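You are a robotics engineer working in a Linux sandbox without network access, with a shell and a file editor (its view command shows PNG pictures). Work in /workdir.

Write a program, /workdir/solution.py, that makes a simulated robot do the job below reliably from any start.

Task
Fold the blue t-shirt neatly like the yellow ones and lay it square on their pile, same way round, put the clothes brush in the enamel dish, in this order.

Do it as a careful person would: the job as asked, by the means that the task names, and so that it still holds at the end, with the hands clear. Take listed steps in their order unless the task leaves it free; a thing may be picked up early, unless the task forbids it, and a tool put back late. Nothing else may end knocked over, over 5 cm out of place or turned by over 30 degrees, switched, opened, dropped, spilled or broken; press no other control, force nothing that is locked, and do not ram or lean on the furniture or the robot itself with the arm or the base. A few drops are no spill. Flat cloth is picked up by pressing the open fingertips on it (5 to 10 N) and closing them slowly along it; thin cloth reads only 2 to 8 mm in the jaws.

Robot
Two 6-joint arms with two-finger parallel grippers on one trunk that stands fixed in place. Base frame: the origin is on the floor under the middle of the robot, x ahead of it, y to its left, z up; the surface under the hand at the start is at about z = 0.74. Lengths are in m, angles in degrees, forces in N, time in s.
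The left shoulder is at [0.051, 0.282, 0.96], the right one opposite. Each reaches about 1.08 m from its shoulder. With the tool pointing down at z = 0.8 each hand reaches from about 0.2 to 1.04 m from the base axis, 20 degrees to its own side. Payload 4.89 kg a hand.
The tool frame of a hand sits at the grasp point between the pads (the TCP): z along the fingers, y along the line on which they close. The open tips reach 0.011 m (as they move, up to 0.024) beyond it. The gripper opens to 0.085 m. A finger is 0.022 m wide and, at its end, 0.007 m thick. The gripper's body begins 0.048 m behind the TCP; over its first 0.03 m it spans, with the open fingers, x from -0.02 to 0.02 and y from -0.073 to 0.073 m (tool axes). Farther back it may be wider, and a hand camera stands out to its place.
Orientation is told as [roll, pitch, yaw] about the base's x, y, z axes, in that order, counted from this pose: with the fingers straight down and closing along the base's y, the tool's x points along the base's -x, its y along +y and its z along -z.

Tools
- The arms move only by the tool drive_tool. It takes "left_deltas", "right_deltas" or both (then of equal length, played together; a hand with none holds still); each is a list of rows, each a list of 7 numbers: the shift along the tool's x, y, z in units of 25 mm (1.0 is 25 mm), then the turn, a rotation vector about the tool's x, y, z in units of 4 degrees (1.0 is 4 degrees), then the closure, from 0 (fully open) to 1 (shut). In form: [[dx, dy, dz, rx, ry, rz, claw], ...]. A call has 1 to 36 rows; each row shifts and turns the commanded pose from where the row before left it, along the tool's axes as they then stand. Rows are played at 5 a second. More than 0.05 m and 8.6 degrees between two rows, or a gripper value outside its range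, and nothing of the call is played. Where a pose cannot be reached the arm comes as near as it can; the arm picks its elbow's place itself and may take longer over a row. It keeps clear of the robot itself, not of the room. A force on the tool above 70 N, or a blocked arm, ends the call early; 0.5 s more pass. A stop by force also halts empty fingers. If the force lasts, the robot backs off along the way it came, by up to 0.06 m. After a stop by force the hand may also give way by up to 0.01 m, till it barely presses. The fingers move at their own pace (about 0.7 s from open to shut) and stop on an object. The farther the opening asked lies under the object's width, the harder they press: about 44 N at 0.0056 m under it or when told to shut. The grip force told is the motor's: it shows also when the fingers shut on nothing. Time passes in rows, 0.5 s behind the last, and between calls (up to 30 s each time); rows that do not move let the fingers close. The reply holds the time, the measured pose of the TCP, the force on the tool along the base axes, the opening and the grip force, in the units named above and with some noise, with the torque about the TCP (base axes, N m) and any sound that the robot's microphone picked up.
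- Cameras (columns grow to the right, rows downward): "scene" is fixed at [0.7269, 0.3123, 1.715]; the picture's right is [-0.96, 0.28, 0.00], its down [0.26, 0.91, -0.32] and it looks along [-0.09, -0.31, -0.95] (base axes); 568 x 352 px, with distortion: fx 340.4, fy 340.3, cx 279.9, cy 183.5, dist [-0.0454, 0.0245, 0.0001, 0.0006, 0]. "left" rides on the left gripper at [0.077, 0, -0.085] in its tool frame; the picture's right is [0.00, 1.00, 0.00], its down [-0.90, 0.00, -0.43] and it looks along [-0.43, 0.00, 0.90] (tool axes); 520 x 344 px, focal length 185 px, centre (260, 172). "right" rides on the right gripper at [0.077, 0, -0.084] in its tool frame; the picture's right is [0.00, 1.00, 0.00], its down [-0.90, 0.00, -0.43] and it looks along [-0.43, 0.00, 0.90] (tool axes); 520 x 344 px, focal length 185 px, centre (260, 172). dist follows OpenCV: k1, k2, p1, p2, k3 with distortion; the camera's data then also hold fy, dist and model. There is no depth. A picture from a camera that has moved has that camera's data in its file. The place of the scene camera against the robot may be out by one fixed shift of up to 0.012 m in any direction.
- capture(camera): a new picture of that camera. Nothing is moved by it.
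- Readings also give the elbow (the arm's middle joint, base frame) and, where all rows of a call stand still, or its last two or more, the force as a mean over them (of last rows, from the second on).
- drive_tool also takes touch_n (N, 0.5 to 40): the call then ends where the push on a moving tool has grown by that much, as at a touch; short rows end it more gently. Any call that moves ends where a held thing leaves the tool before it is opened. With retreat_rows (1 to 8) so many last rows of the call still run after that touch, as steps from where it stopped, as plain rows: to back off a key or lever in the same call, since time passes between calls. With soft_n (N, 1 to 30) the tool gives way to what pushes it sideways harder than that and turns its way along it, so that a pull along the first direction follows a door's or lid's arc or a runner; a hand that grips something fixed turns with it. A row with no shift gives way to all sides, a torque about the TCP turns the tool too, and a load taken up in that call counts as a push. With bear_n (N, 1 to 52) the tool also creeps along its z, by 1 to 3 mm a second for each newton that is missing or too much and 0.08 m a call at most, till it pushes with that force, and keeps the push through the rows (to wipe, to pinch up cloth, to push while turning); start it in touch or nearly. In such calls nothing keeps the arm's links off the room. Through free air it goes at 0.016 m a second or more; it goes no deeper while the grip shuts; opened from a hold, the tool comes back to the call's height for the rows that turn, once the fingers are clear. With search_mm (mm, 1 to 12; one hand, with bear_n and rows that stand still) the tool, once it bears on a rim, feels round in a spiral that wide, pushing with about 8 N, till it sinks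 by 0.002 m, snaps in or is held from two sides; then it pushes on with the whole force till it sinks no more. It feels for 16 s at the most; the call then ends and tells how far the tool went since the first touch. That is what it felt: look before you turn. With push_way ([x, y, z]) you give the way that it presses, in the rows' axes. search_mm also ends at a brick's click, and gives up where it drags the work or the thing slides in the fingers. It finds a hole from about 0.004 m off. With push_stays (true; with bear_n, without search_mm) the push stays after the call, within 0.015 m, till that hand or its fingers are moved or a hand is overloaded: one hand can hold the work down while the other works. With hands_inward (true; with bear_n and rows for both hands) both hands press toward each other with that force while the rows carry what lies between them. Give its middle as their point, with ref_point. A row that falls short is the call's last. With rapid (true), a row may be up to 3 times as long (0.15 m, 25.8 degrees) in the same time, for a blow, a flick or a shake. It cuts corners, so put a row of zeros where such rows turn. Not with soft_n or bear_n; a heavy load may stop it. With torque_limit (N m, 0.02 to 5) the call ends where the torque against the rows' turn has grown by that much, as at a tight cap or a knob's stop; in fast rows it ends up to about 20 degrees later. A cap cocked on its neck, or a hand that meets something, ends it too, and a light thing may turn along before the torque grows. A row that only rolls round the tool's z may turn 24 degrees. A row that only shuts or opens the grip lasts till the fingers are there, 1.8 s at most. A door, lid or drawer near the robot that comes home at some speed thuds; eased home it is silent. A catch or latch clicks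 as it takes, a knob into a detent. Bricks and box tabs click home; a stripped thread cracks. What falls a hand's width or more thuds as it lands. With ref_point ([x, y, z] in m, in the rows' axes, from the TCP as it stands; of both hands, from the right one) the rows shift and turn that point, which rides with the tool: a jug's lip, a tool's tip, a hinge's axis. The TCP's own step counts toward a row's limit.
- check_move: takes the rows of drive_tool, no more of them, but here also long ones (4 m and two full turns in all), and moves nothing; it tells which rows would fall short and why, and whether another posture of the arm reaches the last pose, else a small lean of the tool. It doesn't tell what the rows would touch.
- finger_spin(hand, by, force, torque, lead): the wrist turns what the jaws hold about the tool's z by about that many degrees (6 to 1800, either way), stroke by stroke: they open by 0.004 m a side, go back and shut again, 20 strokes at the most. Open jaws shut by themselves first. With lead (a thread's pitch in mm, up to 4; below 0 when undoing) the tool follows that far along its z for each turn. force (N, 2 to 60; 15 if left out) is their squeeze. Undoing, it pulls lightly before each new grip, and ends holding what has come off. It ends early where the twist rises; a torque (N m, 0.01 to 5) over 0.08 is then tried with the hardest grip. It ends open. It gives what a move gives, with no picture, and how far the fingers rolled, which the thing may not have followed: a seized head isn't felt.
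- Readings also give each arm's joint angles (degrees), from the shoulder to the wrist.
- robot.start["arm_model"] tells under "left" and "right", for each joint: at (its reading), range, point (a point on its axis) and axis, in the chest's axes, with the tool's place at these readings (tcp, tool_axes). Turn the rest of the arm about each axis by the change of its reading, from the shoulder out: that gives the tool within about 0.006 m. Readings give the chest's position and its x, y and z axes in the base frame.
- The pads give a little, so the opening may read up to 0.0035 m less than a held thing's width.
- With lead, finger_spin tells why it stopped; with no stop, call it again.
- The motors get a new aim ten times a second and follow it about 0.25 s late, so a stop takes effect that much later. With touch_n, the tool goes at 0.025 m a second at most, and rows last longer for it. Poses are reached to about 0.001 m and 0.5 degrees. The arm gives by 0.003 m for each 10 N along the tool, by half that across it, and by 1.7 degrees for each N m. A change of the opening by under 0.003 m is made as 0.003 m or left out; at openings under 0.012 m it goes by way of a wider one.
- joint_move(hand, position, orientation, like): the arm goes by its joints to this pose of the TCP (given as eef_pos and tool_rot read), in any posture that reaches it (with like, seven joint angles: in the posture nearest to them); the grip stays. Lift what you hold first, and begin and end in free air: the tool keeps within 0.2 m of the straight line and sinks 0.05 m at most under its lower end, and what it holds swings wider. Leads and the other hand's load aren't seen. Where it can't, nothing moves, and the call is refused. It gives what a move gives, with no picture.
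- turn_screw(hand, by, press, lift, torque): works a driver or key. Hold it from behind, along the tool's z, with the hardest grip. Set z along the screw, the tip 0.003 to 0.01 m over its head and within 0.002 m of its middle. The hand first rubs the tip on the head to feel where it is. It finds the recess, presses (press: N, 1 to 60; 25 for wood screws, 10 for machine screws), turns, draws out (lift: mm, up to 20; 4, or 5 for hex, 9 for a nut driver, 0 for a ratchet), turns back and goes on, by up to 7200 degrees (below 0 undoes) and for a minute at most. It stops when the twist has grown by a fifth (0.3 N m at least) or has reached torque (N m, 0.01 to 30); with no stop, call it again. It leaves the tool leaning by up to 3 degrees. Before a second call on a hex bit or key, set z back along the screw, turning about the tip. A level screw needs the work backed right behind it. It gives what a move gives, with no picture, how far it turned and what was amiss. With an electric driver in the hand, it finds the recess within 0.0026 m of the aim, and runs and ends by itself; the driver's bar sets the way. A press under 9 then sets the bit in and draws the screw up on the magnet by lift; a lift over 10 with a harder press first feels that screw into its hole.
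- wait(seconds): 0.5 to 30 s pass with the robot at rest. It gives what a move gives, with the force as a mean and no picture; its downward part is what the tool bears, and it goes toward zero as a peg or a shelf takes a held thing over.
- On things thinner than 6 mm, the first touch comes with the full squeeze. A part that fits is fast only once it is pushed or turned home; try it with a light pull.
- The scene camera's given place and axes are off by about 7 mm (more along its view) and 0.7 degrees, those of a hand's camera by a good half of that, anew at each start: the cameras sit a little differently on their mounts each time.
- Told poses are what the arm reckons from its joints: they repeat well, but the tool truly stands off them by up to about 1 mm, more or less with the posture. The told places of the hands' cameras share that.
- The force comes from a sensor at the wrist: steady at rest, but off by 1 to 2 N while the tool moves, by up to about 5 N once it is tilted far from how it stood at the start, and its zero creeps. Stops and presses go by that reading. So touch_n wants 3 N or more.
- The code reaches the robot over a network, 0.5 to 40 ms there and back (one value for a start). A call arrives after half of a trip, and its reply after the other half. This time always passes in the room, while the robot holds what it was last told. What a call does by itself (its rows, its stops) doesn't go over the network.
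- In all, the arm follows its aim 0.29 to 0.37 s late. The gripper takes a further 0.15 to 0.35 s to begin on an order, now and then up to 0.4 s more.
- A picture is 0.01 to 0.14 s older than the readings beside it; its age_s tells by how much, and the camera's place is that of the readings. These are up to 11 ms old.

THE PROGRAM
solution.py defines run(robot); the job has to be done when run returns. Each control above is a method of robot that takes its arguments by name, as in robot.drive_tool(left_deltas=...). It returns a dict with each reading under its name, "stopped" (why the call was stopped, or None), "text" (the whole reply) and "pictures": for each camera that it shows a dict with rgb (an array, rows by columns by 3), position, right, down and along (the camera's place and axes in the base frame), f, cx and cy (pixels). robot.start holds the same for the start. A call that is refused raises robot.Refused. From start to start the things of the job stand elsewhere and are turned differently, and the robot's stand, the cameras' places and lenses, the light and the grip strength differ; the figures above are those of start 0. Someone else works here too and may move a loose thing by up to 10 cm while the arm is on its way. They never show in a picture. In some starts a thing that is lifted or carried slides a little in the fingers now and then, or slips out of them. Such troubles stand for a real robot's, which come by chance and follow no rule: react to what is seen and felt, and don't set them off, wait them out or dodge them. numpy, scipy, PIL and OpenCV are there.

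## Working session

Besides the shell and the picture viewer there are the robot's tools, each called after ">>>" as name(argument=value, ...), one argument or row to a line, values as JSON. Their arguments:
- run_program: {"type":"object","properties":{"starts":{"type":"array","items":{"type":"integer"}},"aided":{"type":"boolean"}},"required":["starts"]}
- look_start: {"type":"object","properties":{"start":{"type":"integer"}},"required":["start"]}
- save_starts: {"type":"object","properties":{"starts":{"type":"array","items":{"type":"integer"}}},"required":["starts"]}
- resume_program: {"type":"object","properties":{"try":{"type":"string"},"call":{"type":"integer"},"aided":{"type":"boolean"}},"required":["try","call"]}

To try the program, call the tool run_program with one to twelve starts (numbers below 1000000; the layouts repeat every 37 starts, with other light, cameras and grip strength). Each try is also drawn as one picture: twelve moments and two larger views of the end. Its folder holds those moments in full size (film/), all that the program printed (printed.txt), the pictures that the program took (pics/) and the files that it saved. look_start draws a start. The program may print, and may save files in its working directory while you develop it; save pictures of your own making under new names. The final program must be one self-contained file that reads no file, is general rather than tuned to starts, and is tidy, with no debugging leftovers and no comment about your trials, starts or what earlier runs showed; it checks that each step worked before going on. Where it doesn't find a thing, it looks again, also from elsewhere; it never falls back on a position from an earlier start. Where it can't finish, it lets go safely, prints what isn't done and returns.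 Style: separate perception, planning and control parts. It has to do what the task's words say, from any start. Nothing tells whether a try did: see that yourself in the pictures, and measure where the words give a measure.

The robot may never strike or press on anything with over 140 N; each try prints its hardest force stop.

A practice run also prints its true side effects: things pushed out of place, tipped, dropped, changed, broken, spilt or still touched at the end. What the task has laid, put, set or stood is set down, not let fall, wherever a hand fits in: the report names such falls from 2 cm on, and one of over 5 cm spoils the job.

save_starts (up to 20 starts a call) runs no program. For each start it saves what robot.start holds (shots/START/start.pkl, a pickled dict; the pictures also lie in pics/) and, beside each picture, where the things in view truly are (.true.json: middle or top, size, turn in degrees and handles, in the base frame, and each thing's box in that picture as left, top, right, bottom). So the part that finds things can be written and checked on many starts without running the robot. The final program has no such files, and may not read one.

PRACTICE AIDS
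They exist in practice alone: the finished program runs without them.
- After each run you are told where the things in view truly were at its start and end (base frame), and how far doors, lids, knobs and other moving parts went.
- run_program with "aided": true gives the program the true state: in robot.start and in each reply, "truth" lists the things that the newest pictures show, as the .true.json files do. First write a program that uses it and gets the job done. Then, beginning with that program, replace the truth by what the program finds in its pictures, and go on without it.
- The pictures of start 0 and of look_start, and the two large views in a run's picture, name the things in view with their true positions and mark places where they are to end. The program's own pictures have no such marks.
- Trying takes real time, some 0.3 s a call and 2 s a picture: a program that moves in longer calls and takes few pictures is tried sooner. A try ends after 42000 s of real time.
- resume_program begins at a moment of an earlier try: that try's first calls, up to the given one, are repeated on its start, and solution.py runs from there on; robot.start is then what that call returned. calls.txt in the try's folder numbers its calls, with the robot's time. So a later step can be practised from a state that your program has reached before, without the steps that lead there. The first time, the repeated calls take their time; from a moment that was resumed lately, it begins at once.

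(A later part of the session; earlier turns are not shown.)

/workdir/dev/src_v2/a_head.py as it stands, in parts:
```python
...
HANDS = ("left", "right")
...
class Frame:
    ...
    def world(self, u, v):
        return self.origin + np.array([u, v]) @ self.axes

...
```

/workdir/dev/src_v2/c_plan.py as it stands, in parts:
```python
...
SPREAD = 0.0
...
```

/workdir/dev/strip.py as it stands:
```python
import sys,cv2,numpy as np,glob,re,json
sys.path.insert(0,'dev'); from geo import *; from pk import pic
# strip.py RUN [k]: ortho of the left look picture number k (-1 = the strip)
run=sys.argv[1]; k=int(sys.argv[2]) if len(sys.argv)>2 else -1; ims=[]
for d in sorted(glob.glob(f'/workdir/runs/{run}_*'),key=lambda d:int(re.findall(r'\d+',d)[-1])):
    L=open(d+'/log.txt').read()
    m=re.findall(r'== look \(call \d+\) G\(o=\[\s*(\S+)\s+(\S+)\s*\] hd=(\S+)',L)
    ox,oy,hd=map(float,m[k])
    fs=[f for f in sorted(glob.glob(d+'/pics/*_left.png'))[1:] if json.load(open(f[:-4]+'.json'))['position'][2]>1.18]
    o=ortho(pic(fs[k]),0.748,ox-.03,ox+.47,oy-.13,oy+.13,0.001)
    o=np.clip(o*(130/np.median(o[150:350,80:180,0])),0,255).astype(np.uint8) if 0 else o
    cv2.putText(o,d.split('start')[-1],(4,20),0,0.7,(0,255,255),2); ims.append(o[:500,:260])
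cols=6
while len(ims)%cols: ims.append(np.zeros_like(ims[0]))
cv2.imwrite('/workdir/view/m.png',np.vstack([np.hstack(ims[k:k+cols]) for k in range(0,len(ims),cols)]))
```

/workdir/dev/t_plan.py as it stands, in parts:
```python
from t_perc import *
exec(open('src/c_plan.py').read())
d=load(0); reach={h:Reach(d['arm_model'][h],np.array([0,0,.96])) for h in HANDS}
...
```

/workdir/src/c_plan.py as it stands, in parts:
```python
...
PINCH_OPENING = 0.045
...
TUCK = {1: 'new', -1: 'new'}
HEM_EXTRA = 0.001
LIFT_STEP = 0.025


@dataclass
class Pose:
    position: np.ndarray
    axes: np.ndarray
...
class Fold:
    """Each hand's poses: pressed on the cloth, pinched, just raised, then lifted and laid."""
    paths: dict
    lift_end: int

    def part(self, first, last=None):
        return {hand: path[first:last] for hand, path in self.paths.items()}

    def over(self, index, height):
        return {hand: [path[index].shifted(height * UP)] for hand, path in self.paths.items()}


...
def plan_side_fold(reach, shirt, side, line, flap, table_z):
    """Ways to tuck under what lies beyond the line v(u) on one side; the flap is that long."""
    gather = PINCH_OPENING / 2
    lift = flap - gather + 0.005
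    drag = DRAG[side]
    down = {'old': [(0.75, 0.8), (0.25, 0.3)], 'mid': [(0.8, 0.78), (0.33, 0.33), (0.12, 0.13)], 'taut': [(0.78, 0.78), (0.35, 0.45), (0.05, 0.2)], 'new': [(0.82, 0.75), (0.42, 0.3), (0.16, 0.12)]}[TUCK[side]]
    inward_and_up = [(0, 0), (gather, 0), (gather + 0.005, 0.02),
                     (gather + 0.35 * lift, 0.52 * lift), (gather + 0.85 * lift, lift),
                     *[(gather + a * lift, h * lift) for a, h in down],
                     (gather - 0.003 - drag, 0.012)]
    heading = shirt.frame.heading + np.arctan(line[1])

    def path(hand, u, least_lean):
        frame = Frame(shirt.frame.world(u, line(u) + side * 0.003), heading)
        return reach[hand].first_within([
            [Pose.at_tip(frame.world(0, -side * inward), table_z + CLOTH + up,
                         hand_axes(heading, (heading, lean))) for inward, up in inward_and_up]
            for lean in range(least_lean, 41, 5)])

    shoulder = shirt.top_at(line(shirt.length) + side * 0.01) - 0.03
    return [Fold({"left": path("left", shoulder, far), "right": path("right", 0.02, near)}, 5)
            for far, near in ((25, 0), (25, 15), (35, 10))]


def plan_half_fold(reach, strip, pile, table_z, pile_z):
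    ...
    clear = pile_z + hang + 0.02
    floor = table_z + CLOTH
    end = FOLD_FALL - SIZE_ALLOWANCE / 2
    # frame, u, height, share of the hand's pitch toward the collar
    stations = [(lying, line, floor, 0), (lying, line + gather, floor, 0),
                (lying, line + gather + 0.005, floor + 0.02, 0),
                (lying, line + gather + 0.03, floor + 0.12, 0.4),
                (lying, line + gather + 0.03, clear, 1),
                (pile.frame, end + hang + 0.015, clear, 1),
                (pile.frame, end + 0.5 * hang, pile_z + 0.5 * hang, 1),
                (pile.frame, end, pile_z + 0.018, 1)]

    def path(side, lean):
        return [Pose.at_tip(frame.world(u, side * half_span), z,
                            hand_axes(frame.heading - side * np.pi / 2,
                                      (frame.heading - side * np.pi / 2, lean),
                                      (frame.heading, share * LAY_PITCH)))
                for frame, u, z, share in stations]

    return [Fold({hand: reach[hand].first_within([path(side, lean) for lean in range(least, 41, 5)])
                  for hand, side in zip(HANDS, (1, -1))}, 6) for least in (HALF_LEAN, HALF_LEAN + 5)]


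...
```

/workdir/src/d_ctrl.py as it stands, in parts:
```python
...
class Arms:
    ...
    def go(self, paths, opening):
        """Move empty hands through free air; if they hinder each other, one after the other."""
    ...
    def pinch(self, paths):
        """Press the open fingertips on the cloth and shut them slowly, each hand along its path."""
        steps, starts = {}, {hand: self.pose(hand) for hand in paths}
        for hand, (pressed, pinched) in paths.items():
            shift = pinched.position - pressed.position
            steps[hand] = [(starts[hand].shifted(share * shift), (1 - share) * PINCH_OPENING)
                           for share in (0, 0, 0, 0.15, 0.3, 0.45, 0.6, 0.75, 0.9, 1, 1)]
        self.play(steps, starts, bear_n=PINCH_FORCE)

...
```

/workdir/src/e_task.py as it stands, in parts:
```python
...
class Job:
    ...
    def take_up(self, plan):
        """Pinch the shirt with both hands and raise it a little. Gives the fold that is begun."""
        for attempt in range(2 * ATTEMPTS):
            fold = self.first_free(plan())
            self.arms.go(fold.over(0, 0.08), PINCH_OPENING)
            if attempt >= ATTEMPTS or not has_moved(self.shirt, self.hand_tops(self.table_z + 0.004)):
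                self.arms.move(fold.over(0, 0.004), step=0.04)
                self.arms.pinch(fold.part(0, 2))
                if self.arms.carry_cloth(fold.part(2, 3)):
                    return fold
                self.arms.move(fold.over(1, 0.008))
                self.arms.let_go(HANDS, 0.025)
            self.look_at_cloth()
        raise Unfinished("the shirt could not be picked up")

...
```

```bash
cd /workdir && cp -r src dev/src_v3 && python3 - <<'E'
s=open('src/c_plan.py').read()
s=s.replace("LIFT_STEP = 0.025\n","LIFT_STEP = 0.025\nHALF_OPENING = 0.045\nLAY_DRAG = 0.0\nTOE = 0\nSPREAD = 0.0\n")
s=s.replace('''    paths: dict
    lift_end: int
''','''    paths: dict
    lift_end: int
    opening: float
''')
s=s.replace('''path("right", 0.02, near)}, 5)''','''path("right", 0.02, near)}, 5, PINCH_OPENING)''')
s=s.replace('''    gather = PINCH_OPENING / 2
    hang =''','''    gather = HALF_OPENING / 2
    hang =''')
s=s.replace('''                (pile.frame, end + hang + 0.015, clear, 1),
                (pile.frame, end + 0.5 * hang, pile_z + 0.5 * hang, 1),
''','''                (pile.frame, end + hang + 0.015 + LAY_DRAG / 3, clear, 1),
                (pile.frame, end + 0.5 * hang + LAY_DRAG, pile_z + 0.5 * hang, 1),
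                (pile.frame, end + 0.1 * hang + LAY_DRAG, pile_z + 0.018 + 0.082 * hang - LAY_DRAG / 3, 1),
''')
s=s.replace("frame.world(u, side * half_span), z,","frame.world(u, side * (half_span + share * SPREAD)), z,")
s=s.replace("(frame.heading - side * np.pi / 2, lean),","(frame.heading - side * np.pi / 2, lean + share * TOE),")
s=s.replace("for hand, side in zip(HANDS, (1, -1))}, 6) for","for hand, side in zip(HANDS, (1, -1))}, 6, HALF_OPENING) for")
open('src/c_plan.py','w').write(s)
s=open('src/d_ctrl.py').read()
s=s.replace("(1 - share) * PINCH_OPENING)","(1 - share) * self.opening[hand])")
open('src/d_ctrl.py','w').write(s)
s=open('src/e_task.py').read()
s=s.replace("self.arms.go(fold.over(0, 0.08), PINCH_OPENING)","self.arms.go(fold.over(0, 0.08), fold.opening)")
open('src/e_task.py','w').write(s)
E
A="TUCK={1:'mid',-1:'new'},DRAG={1:.03,-1:.03}"; B="TUCK={1:'old',-1:'mid'},DRAG={1:.025,-1:.03}"; C="TUCK={1:'taut',-1:'new'},DRAG={1:.015,-1:.03}"
./build.sh dev "{0:dict($A,HALF_OPENING=.06),1:dict($B,HALF_OPENING=.06),5:dict($C,HALF_OPENING=.06),7:dict($A,TOE=10),12:dict($B,TOE=10),22:dict($C,TOE=10,SPREAD=.004),23:dict($A,LAY_DRAG=.03),26:dict($B,LAY_DRAG=.03),29:dict($C,LAY_DRAG=.03),32:dict($A,SPREAD=.005),35:dict($B,GRIP_INSET=.047),36:dict($C,LAY_PITCH=0)}" && for s in 0 22 26 29; do python3 dev/fake.py $s 2>&1 | tail -2; done
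```

```text
1184 solution.py
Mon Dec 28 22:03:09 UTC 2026
packet overhang [-5. -2. -0. -2.] widths [184, 184, 182, 184, 184]
0 t 122.6 brush-dish [0.001 0.   ] shirt-pile [ 0.003 -0.   ] unused set()
packet overhang [-5. -2. -0. -2.] widths [184, 184, 184, 184, 184]
22 t 122.8 brush-dish [0.001 0.   ] shirt-pile [ 0.003 -0.   ] unused set()
packet overhang [-6. -2.  1. -2.] widths [182, 184, 184, 184, 182]
26 t 122.8 brush-dish [0.003 0.   ] shirt-pile [ 0.003 -0.001] unused set()
packet overhang [-5. -1.  2. -2.] widths [184, 182, 184, 184, 184]
29 t 121.0 brush-dish [0.002 0.   ] shirt-pile [ 0.003 -0.001] unused set()
```

>>> run_program(
  starts=[0,1,5,7,12,22,23,26,29,32,35,36],
  aided=true,
)

```text
start 0: the program ran to its end; ended at 145 s after 90 calls; force stops 0; side effects: none; picture: runs/012_start0/film.png
truly, at the start (base frame, m): blue t-shirt middle [0.776, 0.09, 0.742], its own corners (two of the hem, then the upper outer ends) [[0.545, 0.257, 0.742], [0.545, -0.076, 0.742], [0.891, -0.162, 0.743], [0.891, 0.342, 0.743]], the middle of its top edge [0.979, 0.09, 0.742], 100% lying open; clothes brush middle [0.68, 0.33, 0.755], turned -124.0 degrees; enamel dish top [0.9, -0.29, 0.744], turned -90.0 degrees; folded yellow t-shirt middle [0.655, -0.301, 0.771], turned -88.0 degrees; folded yellow t-shirt middle [0.666, -0.308, 0.75], turned -91.0 degrees
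truly, at the end (base frame, m): blue t-shirt middle [0.636, -0.304, 0.796], its own corners (two of the hem, then the upper outer ends) [[0.716, -0.22, 0.788], [0.705, -0.347, 0.806], [0.678, -0.323, 0.8], [0.691, -0.31, 0.791]], the middle of its top edge [0.751, -0.304, 0.783], 30% lying open; clothes brush middle [0.902, -0.289, 0.759], turned -90.0 degrees; enamel dish top [0.9, -0.29, 0.744], turned -90.0 degrees; folded yellow t-shirt middle [0.655, -0.301, 0.771], turned -88.0 degrees; folded yellow t-shirt middle [0.666, -0.308, 0.75], turned -91.0 degrees
truly, parts that move: green mailer right inner wall turns from 90 (shut) to 0 (open) degrees: 0 at the start, 0 to 0 on the way, 0 at the end
{'TUCK': {1: 'mid', -1: 'new'}, 'DRAG': {1: 0.03, -1: 0.03}, 'HALF_OPENING': 0.06}
packet overhang [  7.  11. -11.  10.] widths [184, 186, 196, 204, 202]

start 1: the program ran to its end; ended at 147 s after 94 calls; force stops 0; side effects: none; picture: runs/012_start1/film.png
truly, at the start (base frame, m): blue t-shirt middle [0.776, 0.14, 0.742], its own corners (two of the hem, then the upper outer ends) [[0.545, 0.307, 0.742], [0.545, -0.026, 0.742], [0.891, -0.112, 0.743], [0.891, 0.392, 0.743]], the middle of its top edge [0.979, 0.14, 0.742], 100% lying open; clothes brush middle [0.617, 0.409, 0.755], turned -72.0 degrees; enamel dish top [0.9, -0.24, 0.744], turned -90.0 degrees; folded yellow t-shirt middle [0.662, -0.265, 0.771], turned -84.0 degrees; folded yellow t-shirt middle [0.675, -0.268, 0.75], turned -87.0 degrees; enamel dish middle [0.9, -0.24, 0.75], turned -90.0 degrees
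truly, at the end (base frame, m): blue t-shirt middle [0.646, -0.265, 0.796], its own corners (two of the hem, then the upper outer ends) [[0.735, -0.184, 0.795], [0.722, -0.301, 0.798], [0.682, -0.239, 0.786], [0.695, -0.308, 0.799]], the middle of its top edge [0.76, -0.236, 0.783], 28% lying open; clothes brush middle [0.901, -0.241, 0.759], turned -90.0 degrees; enamel dish top [0.9, -0.24, 0.744], turned -90.0 degrees; peanut sweet middle [0.64, 0.675, 0.749], turned -87.0 degrees; coconut bar middle [0.76, 0.675, 0.749], turned -87.0 degrees; green mailer right inner wall middle [0.661, 0.803, 0.741], turned to 0.0 degrees (shut 90.0, open 0.0); green mailer right wall top middle [0.661, 0.835, 0.741], turned to 0.0 degrees (shut 90.0, open 0.0); folded yellow t-shirt middle [0.662, -0.265, 0.771], turned -84.0 degrees; green mailer right front ear middle [0.579, 0.876, 0.741], turned to -0.0 degrees (shut 90.0, open 0.0); folded yellow t-shirt middle [0.675, -0.268, 0.75], turned -87.0 degrees; green mailer right outer wall middle [0.661, 0.867, 0.741], turned to -0.0 degrees (shut 90.0, open 0.0)
truly, parts that move: green mailer right inner wall turns from 90 (shut) to 0 (open) degrees: 0 at the start, 0 to 0 on the way, 0 at the end; green mailer right wall top turns from 90 (shut) to 0 (open) degrees: 0 at the start, 0 to 0 on the way, 0 at the end; green mailer right front ear turns from 90 (shut) to 0 (open) degrees: -0 at the start, -0 to -0 on the way, -0 at the end; green mailer right outer wall turns from 90 (shut) to 0 (open) degrees: -0 at the start, -0 to -0 on the way, -0 at the end
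{'TUCK': {1: 'old', -1: 'mid'}, 'DRAG': {1: 0.025, -1: 0.03}, 'HALF_OPENING': 0.06}
packet overhang [ 4. -2. -4. 12.] widths [169, 175, 183, 193, 193]

start 5: the program ran to its end; ended at 125 s after 79 calls; force stops 0; side effects: none; picture: runs/012_start5/film.png
truly, at the start (base frame, m): blue t-shirt middle [0.776, 0.09, 0.742], its own corners (two of the hem, then the upper outer ends) [[0.545, 0.257, 0.742], [0.545, -0.076, 0.742], [0.891, -0.162, 0.743], [0.891, 0.342, 0.743]], the middle of its top edge [0.979, 0.09, 0.742], 100% lying open; clothes brush middle [0.599, 0.386, 0.755], turned 178.0 degrees; enamel dish top [0.9, -0.29, 0.744], turned -90.0 degrees; folded yellow t-shirt middle [0.669, -0.281, 0.771], turned -89.0 degrees; folded yellow t-shirt middle [0.68, -0.289, 0.75], turned -92.0 degrees; peanut sweet middle [0.64, 0.625, 0.749], turned -87.0 degrees; coconut bar middle [0.76, 0.625, 0.749], turned -87.0 degrees; green mailer right inner wall middle [0.661, 0.753, 0.741], turned to 0.0 degrees (shut 90.0, open 0.0); enamel dish middle [0.9, -0.29, 0.75], turned -90.0 degrees; green mailer right wall top middle [0.661, 0.785, 0.741], turned to 0.0 degrees (shut 90.0, open 0.0)
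truly, at the end (base frame, m): blue t-shirt middle [0.653, -0.281, 0.798], its own corners (two of the hem, then the upper outer ends) [[0.743, -0.227, 0.79], [0.731, -0.333, 0.795], [0.698, -0.25, 0.797], [0.707, -0.327, 0.809]], the middle of its top edge [0.768, -0.275, 0.783], 27% lying open; clothes brush middle [0.9, -0.291, 0.759], turned 90.0 degrees; enamel dish top [0.9, -0.29, 0.744], turned -90.0 degrees; peanut sweet middle [0.64, 0.625, 0.749], turned -87.0 degrees; coconut bar middle [0.76, 0.625, 0.749], turned -87.0 degrees; green mailer right inner wall middle [0.661, 0.753, 0.741], turned to 0.0 degrees (shut 90.0, open 0.0); green mailer right wall top middle [0.661, 0.785, 0.741], turned to 0.0 degrees (shut 90.0, open 0.0); green mailer right front ear middle [0.579, 0.826, 0.741], turned to -0.0 degrees (shut 90.0, open 0.0); green mailer right outer wall middle [0.661, 0.817, 0.741], turned to -0.0 degrees (shut 90.0, open 0.0); folded yellow t-shirt middle [0.669, -0.281, 0.771], turned -89.0 degrees; folded yellow t-shirt middle [0.68, -0.289, 0.75], turned -92.0 degrees; green mailer right back ear middle [0.742, 0.826, 0.741], turned to 0.0 degrees (shut 90.0, open 0.0)
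truly, parts that move: green mailer right inner wall turns from 90 (shut) to 0 (open) degrees: 0 at the start, 0 to 0 on the way, 0 at the end; green mailer right wall top turns from 90 (shut) to 0 (open) degrees: 0 at the start, 0 to 0 on the way, 0 at the end; green mailer right front ear turns from 90 (shut) to 0 (open) degrees: -0 at the start, -0 to -0 on the way, -0 at the end; green mailer right outer wall turns from 90 (shut) to 0 (open) degrees: -0 at the start, -0 to -0 on the way, -0 at the end; green mailer right back ear turns from 90 (shut) to 0 (open) degrees: 0 at the start, 0 to 0 on the way, 0 at the end
{'TUCK': {1: 'taut', -1: 'new'}, 'DRAG': {1: 0.015, -1: 0.03}, 'HALF_OPENING': 0.06}
packet overhang [-0.  6. -9. -0.] widths [172, 178, 184, 190, 190]

start 7: the program ran to its end; ended at 147 s after 90 calls; force stops 0; side effects: none; picture: runs/012_start7/film.png
truly, at the start (base frame, m): blue t-shirt middle [0.776, 0.14, 0.742], its own corners (two of the hem, then the upper outer ends) [[0.545, 0.307, 0.742], [0.545, -0.026, 0.742], [0.891, -0.112, 0.743], [0.891, 0.392, 0.743]], the middle of its top edge [0.979, 0.14, 0.742], 100% lying open; clothes brush middle [0.76, 0.434, 0.755], turned 30.0 degrees; enamel dish top [0.9, -0.24, 0.744], turned -90.0 degrees; folded yellow t-shirt middle [0.671, -0.23, 0.771], turned -86.0 degrees; folded yellow t-shirt middle [0.684, -0.234, 0.75], turned -88.0 degrees; enamel dish middle [0.9, -0.24, 0.75], turned -90.0 degrees
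truly, at the end (base frame, m): blue t-shirt middle [0.657, -0.231, 0.798], its own corners (two of the hem, then the upper outer ends) [[0.736, -0.142, 0.79], [0.745, -0.252, 0.791], [0.696, -0.216, 0.791], [0.706, -0.28, 0.806]], the middle of its top edge [0.774, -0.228, 0.792], 28% lying open; clothes brush middle [0.9, -0.242, 0.759], turned 89.0 degrees; enamel dish top [0.9, -0.24, 0.744], turned -90.0 degrees; peanut sweet middle [0.64, 0.675, 0.749], turned -87.0 degrees; coconut bar middle [0.76, 0.675, 0.749], turned -87.0 degrees; green mailer right inner wall middle [0.661, 0.803, 0.741], turned to 0.0 degrees (shut 90.0, open 0.0); green mailer right wall top middle [0.661, 0.835, 0.741], turned to 0.0 degrees (shut 90.0, open 0.0); green mailer right front ear middle [0.579, 0.876, 0.741], turned to -0.0 degrees (shut 90.0, open 0.0); green mailer right outer wall middle [0.661, 0.867, 0.741], turned to -0.0 degrees (shut 90.0, open 0.0)
truly, parts that move: green mailer right inner wall turns from 90 (shut) to 0 (open) degrees: 0 at the start, 0 to 0 on the way, 0 at the end; green mailer right outer wall turns from 90 (shut) to 0 (open) degrees: -0 at the start, -0 to -0 on the way, -0 at the end; green mailer right wall top turns from 90 (shut) to 0 (open) degrees: 0 at the start, 0 to 0 on the way, 0 at the end; green mailer right front ear turns from 90 (shut) to 0 (open) degrees: -0 at the start, -0 to -0 on the way, -0 at the end; green mailer right back ear turns from 90 (shut) to 0 (open) degrees: 0 at the start, 0 to 0 on the way, 0 at the end
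{'TUCK': {1: 'mid', -1: 'new'}, 'DRAG': {1: 0.03, -1: 0.03}, 'TOE': 10}
packet overhang [-1.  0. -5. 10.] widths [169, 177, 183, 190, 191]

start 12: the program ran to its end; ended at 140 s after 89 calls; force stops 0; side effects: none; picture: runs/012_start12/film.png
truly, at the start (base frame, m): blue t-shirt middle [0.776, 0.09, 0.742], its own corners (two of the hem, then the upper outer ends) [[0.545, 0.257, 0.742], [0.545, -0.076, 0.742], [0.891, -0.162, 0.743], [0.891, 0.342, 0.743]], the middle of its top edge [0.979, 0.09, 0.742], 100% lying open; clothes brush middle [0.61, 0.324, 0.755], turned -70.0 degrees; enamel dish top [0.9, -0.29, 0.744], turned -90.0 degrees; folded yellow t-shirt middle [0.649, -0.225, 0.771], turned -87.0 degrees; folded yellow t-shirt middle [0.661, -0.231, 0.75], turned -89.0 degrees; enamel dish middle [0.9, -0.29, 0.75], turned -90.0 degrees
truly, at the end (base frame, m): blue t-shirt middle [0.64, -0.224, 0.798], its own corners (two of the hem, then the upper outer ends) [[0.738, -0.176, 0.788], [0.705, -0.239, 0.786], [0.69, -0.221, 0.793], [0.691, -0.271, 0.812]], the middle of its top edge [0.754, -0.212, 0.783], 28% lying open; clothes brush middle [0.9, -0.291, 0.759], turned -90.0 degrees; enamel dish top [0.9, -0.29, 0.744], turned -90.0 degrees; peanut sweet middle [0.64, 0.625, 0.749], turned -87.0 degrees; coconut bar middle [0.76, 0.625, 0.749], turned -87.0 degrees; green mailer right inner wall middle [0.661, 0.753, 0.741], turned to 0.0 degrees (shut 90.0, open 0.0); green mailer right wall top middle [0.661, 0.785, 0.741], turned to 0.0 degrees (shut 90.0, open 0.0); green mailer right outer wall middle [0.661, 0.817, 0.741], turned to -0.0 degrees (shut 90.0, open 0.0); green mailer right back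 ear middle [0.742, 0.826, 0.741], turned to 0.0 degrees (shut 90.0, open 0.0); folded yellow t-shirt middle [0.649, -0.225, 0.771], turned -87.0 degrees
truly, parts that move: green mailer right inner wall turns from 90 (shut) to 0 (open) degrees: 0 at the start, 0 to 0 on the way, 0 at the end; green mailer right wall top turns from 90 (shut) to 0 (open) degrees: 0 at the start, 0 to 0 on the way, 0 at the end; green mailer right outer wall turns from 90 (shut) to 0 (open) degrees: -0 at the start, -0 to -0 on the way, -0 at the end; green mailer right back ear turns from 90 (shut) to 0 (open) degrees: 0 at the start, 0 to 0 on the way, 0 at the end
{'TUCK': {1: 'old', -1: 'mid'}, 'DRAG': {1: 0.025, -1: 0.03}, 'TOE': 10}
packet overhang [-2. -2. -3.  6.] widths [182, 176, 182, 186, 186]

start 22: the program ran to its end; ended at 148 s after 90 calls; force stops 0; side effects: none; picture: runs/012_start22/film.png
truly, at the start (base frame, m): blue t-shirt middle [0.776, 0.09, 0.742], its own corners (two of the hem, then the upper outer ends) [[0.545, 0.257, 0.742], [0.545, -0.076, 0.742], [0.891, -0.162, 0.743], [0.891, 0.342, 0.743]], the middle of its top edge [0.979, 0.09, 0.742], 100% lying open; clothes brush middle [0.821, 0.395, 0.755], turned 46.0 degrees; enamel dish top [0.9, -0.29, 0.744], turned -90.0 degrees; folded yellow t-shirt middle [0.669, -0.242, 0.771], turned -88.0 degrees; folded yellow t-shirt middle [0.679, -0.249, 0.75], turned -91.0 degrees; peanut sweet middle [0.64, 0.625, 0.749], turned -87.0 degrees; coconut bar middle [0.76, 0.625, 0.749], turned -87.0 degrees
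truly, at the end (base frame, m): blue t-shirt middle [0.657, -0.245, 0.799], its own corners (two of the hem, then the upper outer ends) [[0.728, -0.224, 0.794], [0.741, -0.268, 0.786], [0.704, -0.241, 0.798], [0.703, -0.282, 0.807]], the middle of its top edge [0.77, -0.248, 0.783], 25% lying open; clothes brush middle [0.896, -0.29, 0.759], turned 92.0 degrees; enamel dish top [0.9, -0.29, 0.744], turned -90.0 degrees; peanut sweet middle [0.64, 0.625, 0.749], turned -87.0 degrees; coconut bar middle [0.76, 0.625, 0.749], turned -87.0 degrees; folded yellow t-shirt middle [0.669, -0.242, 0.771], turned -88.0 degrees; folded yellow t-shirt middle [0.679, -0.249, 0.75], turned -91.0 degrees
truly, parts that move: green mailer right inner wall turns from 90 (shut) to 0 (open) degrees: 0 at the start, 0 to 0 on the way, 0 at the end; green mailer right back ear turns from 90 (shut) to 0 (open) degrees: 0 at the start, 0 to 0 on the way, 0 at the end
{'TUCK': {1: 'taut', -1: 'new'}, 'DRAG': {1: 0.015, -1: 0.03}, 'TOE': 10, 'SPREAD': 0.004}
packet overhang [-1. -4. -4. -6.] widths [168, 168, 170, 174, 170]

start 23: the program ran to its end; ended at 124 s after 79 calls; force stops 0; side effects: none; picture: runs/012_start23/film.png
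truly, at the start (base frame, m): blue t-shirt middle [0.776, 0.09, 0.742], its own corners (two of the hem, then the upper outer ends) [[0.545, 0.257, 0.742], [0.545, -0.076, 0.742], [0.891, -0.162, 0.743], [0.891, 0.342, 0.743]], the middle of its top edge [0.979, 0.09, 0.742], 100% lying open; clothes brush middle [0.628, 0.311, 0.755], turned -88.0 degrees; enamel dish top [0.9, -0.29, 0.744], turned -90.0 degrees; folded yellow t-shirt middle [0.664, -0.268, 0.771], turned -91.0 degrees; folded yellow t-shirt middle [0.675, -0.278, 0.75], turned -93.0 degrees; enamel dish middle [0.9, -0.29, 0.75], turned -90.0 degrees; peanut sweet middle [0.64, 0.625, 0.749], turned -87.0 degrees; coconut bar middle [0.76, 0.625, 0.749], turned -87.0 degrees
truly, at the end (base frame, m): blue t-shirt middle [0.654, -0.264, 0.798], its own corners (two of the hem, then the upper outer ends) [[0.743, -0.186, 0.785], [0.706, -0.298, 0.788], [0.697, -0.262, 0.79], [0.709, -0.296, 0.799]], the middle of its top edge [0.771, -0.255, 0.784], 30% lying open; clothes brush middle [0.898, -0.288, 0.759], turned -90.0 degrees; enamel dish top [0.9, -0.29, 0.744], turned -90.0 degrees; peanut sweet middle [0.64, 0.625, 0.749], turned -87.0 degrees; coconut bar middle [0.76, 0.625, 0.749], turned -87.0 degrees; green mailer right inner wall middle [0.661, 0.753, 0.741], turned to 0.0 degrees (shut 90.0, open 0.0); folded yellow t-shirt middle [0.664, -0.268, 0.771], turned -91.0 degrees; folded yellow t-shirt middle [0.675, -0.278, 0.75], turned -93.0 degrees; green mailer right back ear middle [0.742, 0.826, 0.741], turned to 0.0 degrees (shut 90.0, open 0.0)
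truly, parts that move: green mailer right inner wall turns from 90 (shut) to 0 (open) degrees: 0 at the start, 0 to 0 on the way, 0 at the end; green mailer right back ear turns from 90 (shut) to 0 (open) degrees: 0 at the start, 0 to 0 on the way, 0 at the end
{'TUCK': {1: 'mid', -1: 'new'}, 'DRAG': {1: 0.03, -1: 0.03}, 'LAY_DRAG': 0.03}
packet overhang [-0.  6. -1. 13.] widths [188, 190, 196, 198, 206]

start 26: the program ran to its end; ended at 149 s after 90 calls; force stops 0; side effects: none; picture: runs/012_start26/film.png
truly, at the start (base frame, m): blue t-shirt middle [0.826, 0.14, 0.742], its own corners (two of the hem, then the upper outer ends) [[0.595, 0.307, 0.742], [0.595, -0.026, 0.742], [0.941, -0.112, 0.743], [0.941, 0.392, 0.743]], the middle of its top edge [1.029, 0.14, 0.742], 100% lying open; clothes brush middle [0.789, 0.396, 0.755], turned -58.0 degrees; enamel dish top [0.95, -0.24, 0.744], turned -90.0 degrees; folded yellow t-shirt middle [0.712, -0.24, 0.771], turned -87.0 degrees; folded yellow t-shirt middle [0.725, -0.246, 0.75], turned -89.0 degrees
truly, at the end (base frame, m): blue t-shirt middle [0.702, -0.239, 0.799], its own corners (two of the hem, then the upper outer ends) [[0.796, -0.169, 0.785], [0.779, -0.278, 0.79], [0.744, -0.209, 0.795], [0.752, -0.294, 0.811]], the middle of its top edge [0.815, -0.222, 0.783], 28% lying open; clothes brush middle [0.945, -0.237, 0.759], turned -90.0 degrees; enamel dish top [0.95, -0.24, 0.744], turned -90.0 degrees; peanut sweet middle [0.69, 0.675, 0.749], turned -87.0 degrees; coconut bar middle [0.81, 0.675, 0.749], turned -87.0 degrees; green mailer right inner wall middle [0.711, 0.803, 0.741], turned to 0.0 degrees (shut 90.0, open 0.0); green mailer right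 wall top middle [0.711, 0.835, 0.741], turned to 0.0 degrees (shut 90.0, open 0.0); green mailer right front ear middle [0.629, 0.876, 0.741], turned to -0.0 degrees (shut 90.0, open 0.0); green mailer right outer wall middle [0.711, 0.867, 0.741], turned to -0.0 degrees (shut 90.0, open 0.0)
truly, parts that move: green mailer right inner wall turns from 90 (shut) to 0 (open) degrees: 0 at the start, 0 to 0 on the way, 0 at the end; green mailer right wall top turns from 90 (shut) to 0 (open) degrees: 0 at the start, 0 to 0 on the way, 0 at the end; green mailer right front ear turns from 90 (shut) to 0 (open) degrees: -0 at the start, -0 to -0 on the way, -0 at the end; green mailer right outer wall turns from 90 (shut) to 0 (open) degrees: -0 at the start, -0 to -0 on the way, -0 at the end
{'TUCK': {1: 'old', -1: 'mid'}, 'DRAG': {1: 0.025, -1: 0.03}, 'LAY_DRAG': 0.03}
packet overhang [-3.  4. -3.  7.] widths [174, 177, 180, 194, 192]

start 29: the program ran to its end; ended at 145 s after 90 calls; force stops 0; side effects: none; picture: runs/012_start29/film.png
truly, at the start (base frame, m): blue t-shirt middle [0.776, 0.24, 0.742], its own corners (two of the hem, then the upper outer ends) [[0.545, 0.407, 0.742], [0.545, 0.074, 0.742], [0.891, -0.012, 0.743], [0.891, 0.492, 0.743]], the middle of its top edge [0.979, 0.24, 0.742], 100% lying open; clothes brush middle [0.649, 0.584, 0.755], turned -127.0 degrees; enamel dish top [0.9, -0.14, 0.744], turned -90.0 degrees; folded yellow t-shirt middle [0.66, -0.096, 0.771], turned -89.0 degrees; folded yellow t-shirt middle [0.671, -0.104, 0.75], turned -92.0 degrees; peanut sweet middle [0.64, 0.775, 0.749], turned -87.0 degrees
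truly, at the end (base frame, m): blue t-shirt middle [0.65, -0.091, 0.798], its own corners (two of the hem, then the upper outer ends) [[0.745, -0.016, 0.789], [0.725, -0.115, 0.787], [0.694, -0.059, 0.792], [0.722, -0.112, 0.795]], the middle of its top edge [0.763, -0.088, 0.783], 28% lying open; clothes brush middle [0.896, -0.145, 0.759], turned -89.0 degrees; enamel dish top [0.9, -0.14, 0.744], turned -90.0 degrees; peanut sweet middle [0.64, 0.775, 0.749], turned -87.0 degrees; coconut bar middle [0.76, 0.775, 0.749], turned -87.0 degrees
truly, parts that move: green mailer right inner wall turns from 90 (shut) to 0 (open) degrees: 0 at the start, 0 to 0 on the way, 0 at the end; green mailer right wall top turns from 90 (shut) to 0 (open) degrees: 0 at the start, 0 to 0 on the way, 0 at the end; green mailer right outer wall turns from 90 (shut) to 0 (open) degrees: -0 at the start, -0 to -0 on the way, -0 at the end; green mailer right front ear turns from 90 (shut) to 0 (open) degrees: -0 at the start, -0 to -0 on the way, -0 at the end; green mailer right back ear turns from 90 (shut) to 0 (open) degrees: 0 at the start, 0 to 0 on the way, 0 at the end; green mailer right lid wing turns from 90 (shut) to 0 (open) degrees: 0 at the start, 0 to 0 on the way, 0 at the end
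{'TUCK': {1: 'taut', -1: 'new'}, 'DRAG': {1: 0.015, -1: 0.03}, 'LAY_DRAG': 0.03}
packet overhang [-4. -1. -6. 16.] widths [174, 180, 186, 196, 198]

start 32: the program ran to its end; ended at 148 s after 90 calls; force stops 0; side effects: none; picture: runs/012_start32/film.png
truly, at the start (base frame, m): blue t-shirt middle [0.776, 0.14, 0.742], its own corners (two of the hem, then the upper outer ends) [[0.545, 0.307, 0.742], [0.545, -0.026, 0.742], [0.891, -0.112, 0.743], [0.891, 0.392, 0.743]], the middle of its top edge [0.979, 0.14, 0.742], 100% lying open; clothes brush middle [0.584, 0.425, 0.755], turned 58.0 degrees; enamel dish top [0.9, -0.24, 0.744], turned -90.0 degrees; folded yellow t-shirt middle [0.661, -0.219, 0.771], turned -90.0 degrees; folded yellow t-shirt middle [0.671, -0.227, 0.75], turned -93.0 degrees; peanut sweet middle [0.64, 0.675, 0.749], turned -87.0 degrees
truly, at the end (base frame, m): blue t-shirt middle [0.649, -0.218, 0.795], its own corners (two of the hem, then the upper outer ends) [[0.745, -0.169, 0.796], [0.711, -0.301, 0.801], [0.699, -0.219, 0.788], [0.698, -0.266, 0.798]], the middle of its top edge [0.769, -0.205, 0.783], 30% lying open; clothes brush middle [0.898, -0.241, 0.759], turned 90.0 degrees; enamel dish top [0.9, -0.24, 0.744], turned -90.0 degrees; peanut sweet middle [0.64, 0.675, 0.749], turned -87.0 degrees; coconut bar middle [0.76, 0.675, 0.749], turned -87.0 degrees; green mailer right inner wall middle [0.661, 0.803, 0.741], turned to 0.0 degrees (shut 90.0, open 0.0); green mailer right wall top middle [0.661, 0.835, 0.741], turned to 0.0 degrees (shut 90.0, open 0.0); green mailer right front ear middle [0.579, 0.876, 0.741], turned to -0.0 degrees (shut 90.0, open 0.0); green mailer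 right outer wall middle [0.661, 0.867, 0.741], turned to -0.0 degrees (shut 90.0, open 0.0)
truly, parts that move: green mailer right inner wall turns from 90 (shut) to 0 (open) degrees: 0 at the start, 0 to 0 on the way, 0 at the end; green mailer right wall top turns from 90 (shut) to 0 (open) degrees: 0 at the start, 0 to 0 on the way, 0 at the end; green mailer right front ear turns from 90 (shut) to 0 (open) degrees: -0 at the start, -0 to -0 on the way, -0 at the end; green mailer right outer wall turns from 90 (shut) to 0 (open) degrees: -0 at the start, -0 to -0 on the way, -0 at the end
{'TUCK': {1: 'mid', -1: 'new'}, 'DRAG': {1: 0.03, -1: 0.03}, 'SPREAD': 0.005}
packet overhang [ 0. 14. -4.  8.] widths [180, 186, 196, 202, 184]

start 35: the program ran to its end; ended at 145 s after 94 calls; force stops 0; side effects: none; picture: runs/012_start35/film.png
truly, at the start (base frame, m): blue t-shirt middle [0.776, 0.19, 0.742], its own corners (two of the hem, then the upper outer ends) [[0.545, 0.357, 0.742], [0.545, 0.024, 0.742], [0.891, -0.062, 0.743], [0.891, 0.442, 0.743]], the middle of its top edge [0.979, 0.19, 0.742], 100% lying open; clothes brush middle [0.597, 0.478, 0.755], turned -14.0 degrees; enamel dish top [0.9, -0.19, 0.744], turned -90.0 degrees; folded yellow t-shirt middle [0.664, -0.177, 0.771], turned -86.0 degrees; folded yellow t-shirt middle [0.678, -0.182, 0.75], turned -88.0 degrees; enamel dish middle [0.9, -0.19, 0.75], turned -90.0 degrees; peanut sweet middle [0.64, 0.725, 0.749], turned -87.0 degrees
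truly, at the end (base frame, m): blue t-shirt middle [0.657, -0.176, 0.795], its own corners (two of the hem, then the upper outer ends) [[0.725, -0.1, 0.785], [0.729, -0.196, 0.793], [0.716, -0.134, 0.791], [0.714, -0.221, 0.806]], the middle of its top edge [0.772, -0.162, 0.783], 29% lying open; clothes brush middle [0.901, -0.189, 0.759], turned -90.0 degrees; enamel dish top [0.9, -0.19, 0.744], turned -90.0 degrees; peanut sweet middle [0.64, 0.725, 0.749], turned -87.0 degrees; coconut bar middle [0.76, 0.725, 0.749], turned -87.0 degrees
truly, parts that move: green mailer right inner wall turns from 90 (shut) to 0 (open) degrees: 0 at the start, 0 to 0 on the way, 0 at the end; green mailer right wall top turns from 90 (shut) to 0 (open) degrees: 0 at the start, 0 to 0 on the way, 0 at the end
{'TUCK': {1: 'old', -1: 'mid'}, 'DRAG': {1: 0.025, -1: 0.03}, 'GRIP_INSET': 0.047}
packet overhang [-3.  7.  0. 17.] widths [170, 172, 187, 203, 195]

start 36: the program ran to its end; ended at 132 s after 80 calls; force stops 0; side effects: none; picture: runs/012_start36/film.png
truly, at the start (base frame, m): blue t-shirt middle [0.776, 0.09, 0.742], its own corners (two of the hem, then the upper outer ends) [[0.545, 0.257, 0.742], [0.545, -0.076, 0.742], [0.891, -0.162, 0.743], [0.891, 0.342, 0.743]], the middle of its top edge [0.979, 0.09, 0.742], 100% lying open; clothes brush middle [0.699, 0.289, 0.755], turned -103.0 degrees; enamel dish top [0.9, -0.29, 0.744], turned -90.0 degrees; folded yellow t-shirt middle [0.667, -0.272, 0.771], turned -90.0 degrees; folded yellow t-shirt middle [0.678, -0.281, 0.75], turned -92.0 degrees; enamel dish middle [0.9, -0.29, 0.75], turned -90.0 degrees
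truly, at the end (base frame, m): blue t-shirt middle [0.654, -0.267, 0.798], its own corners (two of the hem, then the upper outer ends) [[0.749, -0.195, 0.785], [0.711, -0.306, 0.789], [0.691, -0.241, 0.787], [0.691, -0.291, 0.804]], the middle of its top edge [0.77, -0.267, 0.783], 27% lying open; clothes brush middle [0.899, -0.29, 0.759], turned -90.0 degrees; enamel dish top [0.9, -0.29, 0.744], turned -90.0 degrees; peanut sweet middle [0.64, 0.625, 0.749], turned -87.0 degrees; coconut bar middle [0.76, 0.625, 0.749], turned -87.0 degrees; folded yellow t-shirt middle [0.667, -0.272, 0.771], turned -90.0 degrees; folded yellow t-shirt middle [0.678, -0.281, 0.75], turned -92.0 degrees
{'TUCK': {1: 'taut', -1: 'new'}, 'DRAG': {1: 0.015, -1: 0.03}, 'LAY_PITCH': 0}
packet overhang [-3. -9. -6. 14.] widths [164, 168, 176, 190, 176]
```

```bash
cd /workdir; python3 dev/strip.py 012 && cp view/m.png view/a.png && python3 dev/pk.py 012; for d in $(ls -d runs/012_* | sort -t t -k3 -n); do echo ${d##*start} $(head -1 $d/log.txt | tr -d "' ") $(grep "== look" $d/log.txt | tail -1 | sed 's/.*(call [0-9]*) G(o=\[[^]]*\] \(hd=[^ ]*\) w=[^ ]* l=[^ ]* \(ws=\[[^]]*\]\).*G(.*/\2/') $(grep -o "widths.*" $d/printed.txt) $(grep "truth blue" $d/log.txt | tail -1 | grep -o "top_z.: [0-9.]*"); done
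```

```text
0 {TUCK:{1:mid,-1:new},DRAG:{1:0.03,-1:0.03},HALF_OPENING:0.06} ws=[196, 194, 192, 184, 182] widths [184, 186, 196, 204, 202] top_z': 0.821
1 {TUCK:{1:old,-1:mid},DRAG:{1:0.025,-1:0.03},HALF_OPENING:0.06} ws=[190, 178, 170, 162, 160] widths [169, 175, 183, 193, 193] top_z': 0.819
5 {TUCK:{1:taut,-1:new},DRAG:{1:0.015,-1:0.03},HALF_OPENING:0.06} ws=[191, 181, 174, 166, 166] widths [172, 178, 184, 190, 190] top_z': 0.824
7 {TUCK:{1:mid,-1:new},DRAG:{1:0.03,-1:0.03},TOE:10} ws=[192, 184, 176, 170, 168] widths [169, 177, 183, 190, 191] top_z': 0.822
12 {TUCK:{1:old,-1:mid},DRAG:{1:0.025,-1:0.03},TOE:10} ws=[196, 194, 186, 178, 178] widths [182, 176, 182, 186, 186] top_z': 0.822
22 {TUCK:{1:taut,-1:new},DRAG:{1:0.015,-1:0.03},TOE:10,SPREAD:0.004} ws=[182, 176, 170, 160, 160] widths [168, 168, 170, 174, 170] top_z': 0.824
23 {TUCK:{1:mid,-1:new},DRAG:{1:0.03,-1:0.03},LAY_DRAG:0.03} ws=[202, 194, 190, 178, 176] widths [188, 190, 196, 198, 206] top_z': 0.822
26 {TUCK:{1:old,-1:mid},DRAG:{1:0.025,-1:0.03},LAY_DRAG:0.03} ws=[190, 180, 172, 164, 164] widths [174, 177, 180, 194, 192] top_z': 0.822
29 {TUCK:{1:taut,-1:new},DRAG:{1:0.015,-1:0.03},LAY_DRAG:0.03} ws=[178, 178, 172, 162, 158] widths [174, 180, 186, 196, 198] top_z': 0.825
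32 {TUCK:{1:mid,-1:new},DRAG:{1:0.03,-1:0.03},SPREAD:0.005} ws=[192, 180, 170, 162, 158] widths [180, 186, 196, 202, 184] top_z': 0.818
35 {TUCK:{1:old,-1:mid},DRAG:{1:0.025,-1:0.03},GRIP_INSET:0.047} ws=[186, 178, 170, 164, 162] widths [170, 172, 187, 203, 195] top_z': 0.816
36 {TUCK:{1:taut,-1:new},DRAG:{1:0.015,-1:0.03},LAY_PITCH:0} ws=[192, 176, 168, 160, 156] widths [164, 168, 176, 190, 176] top_z': 0.827
```

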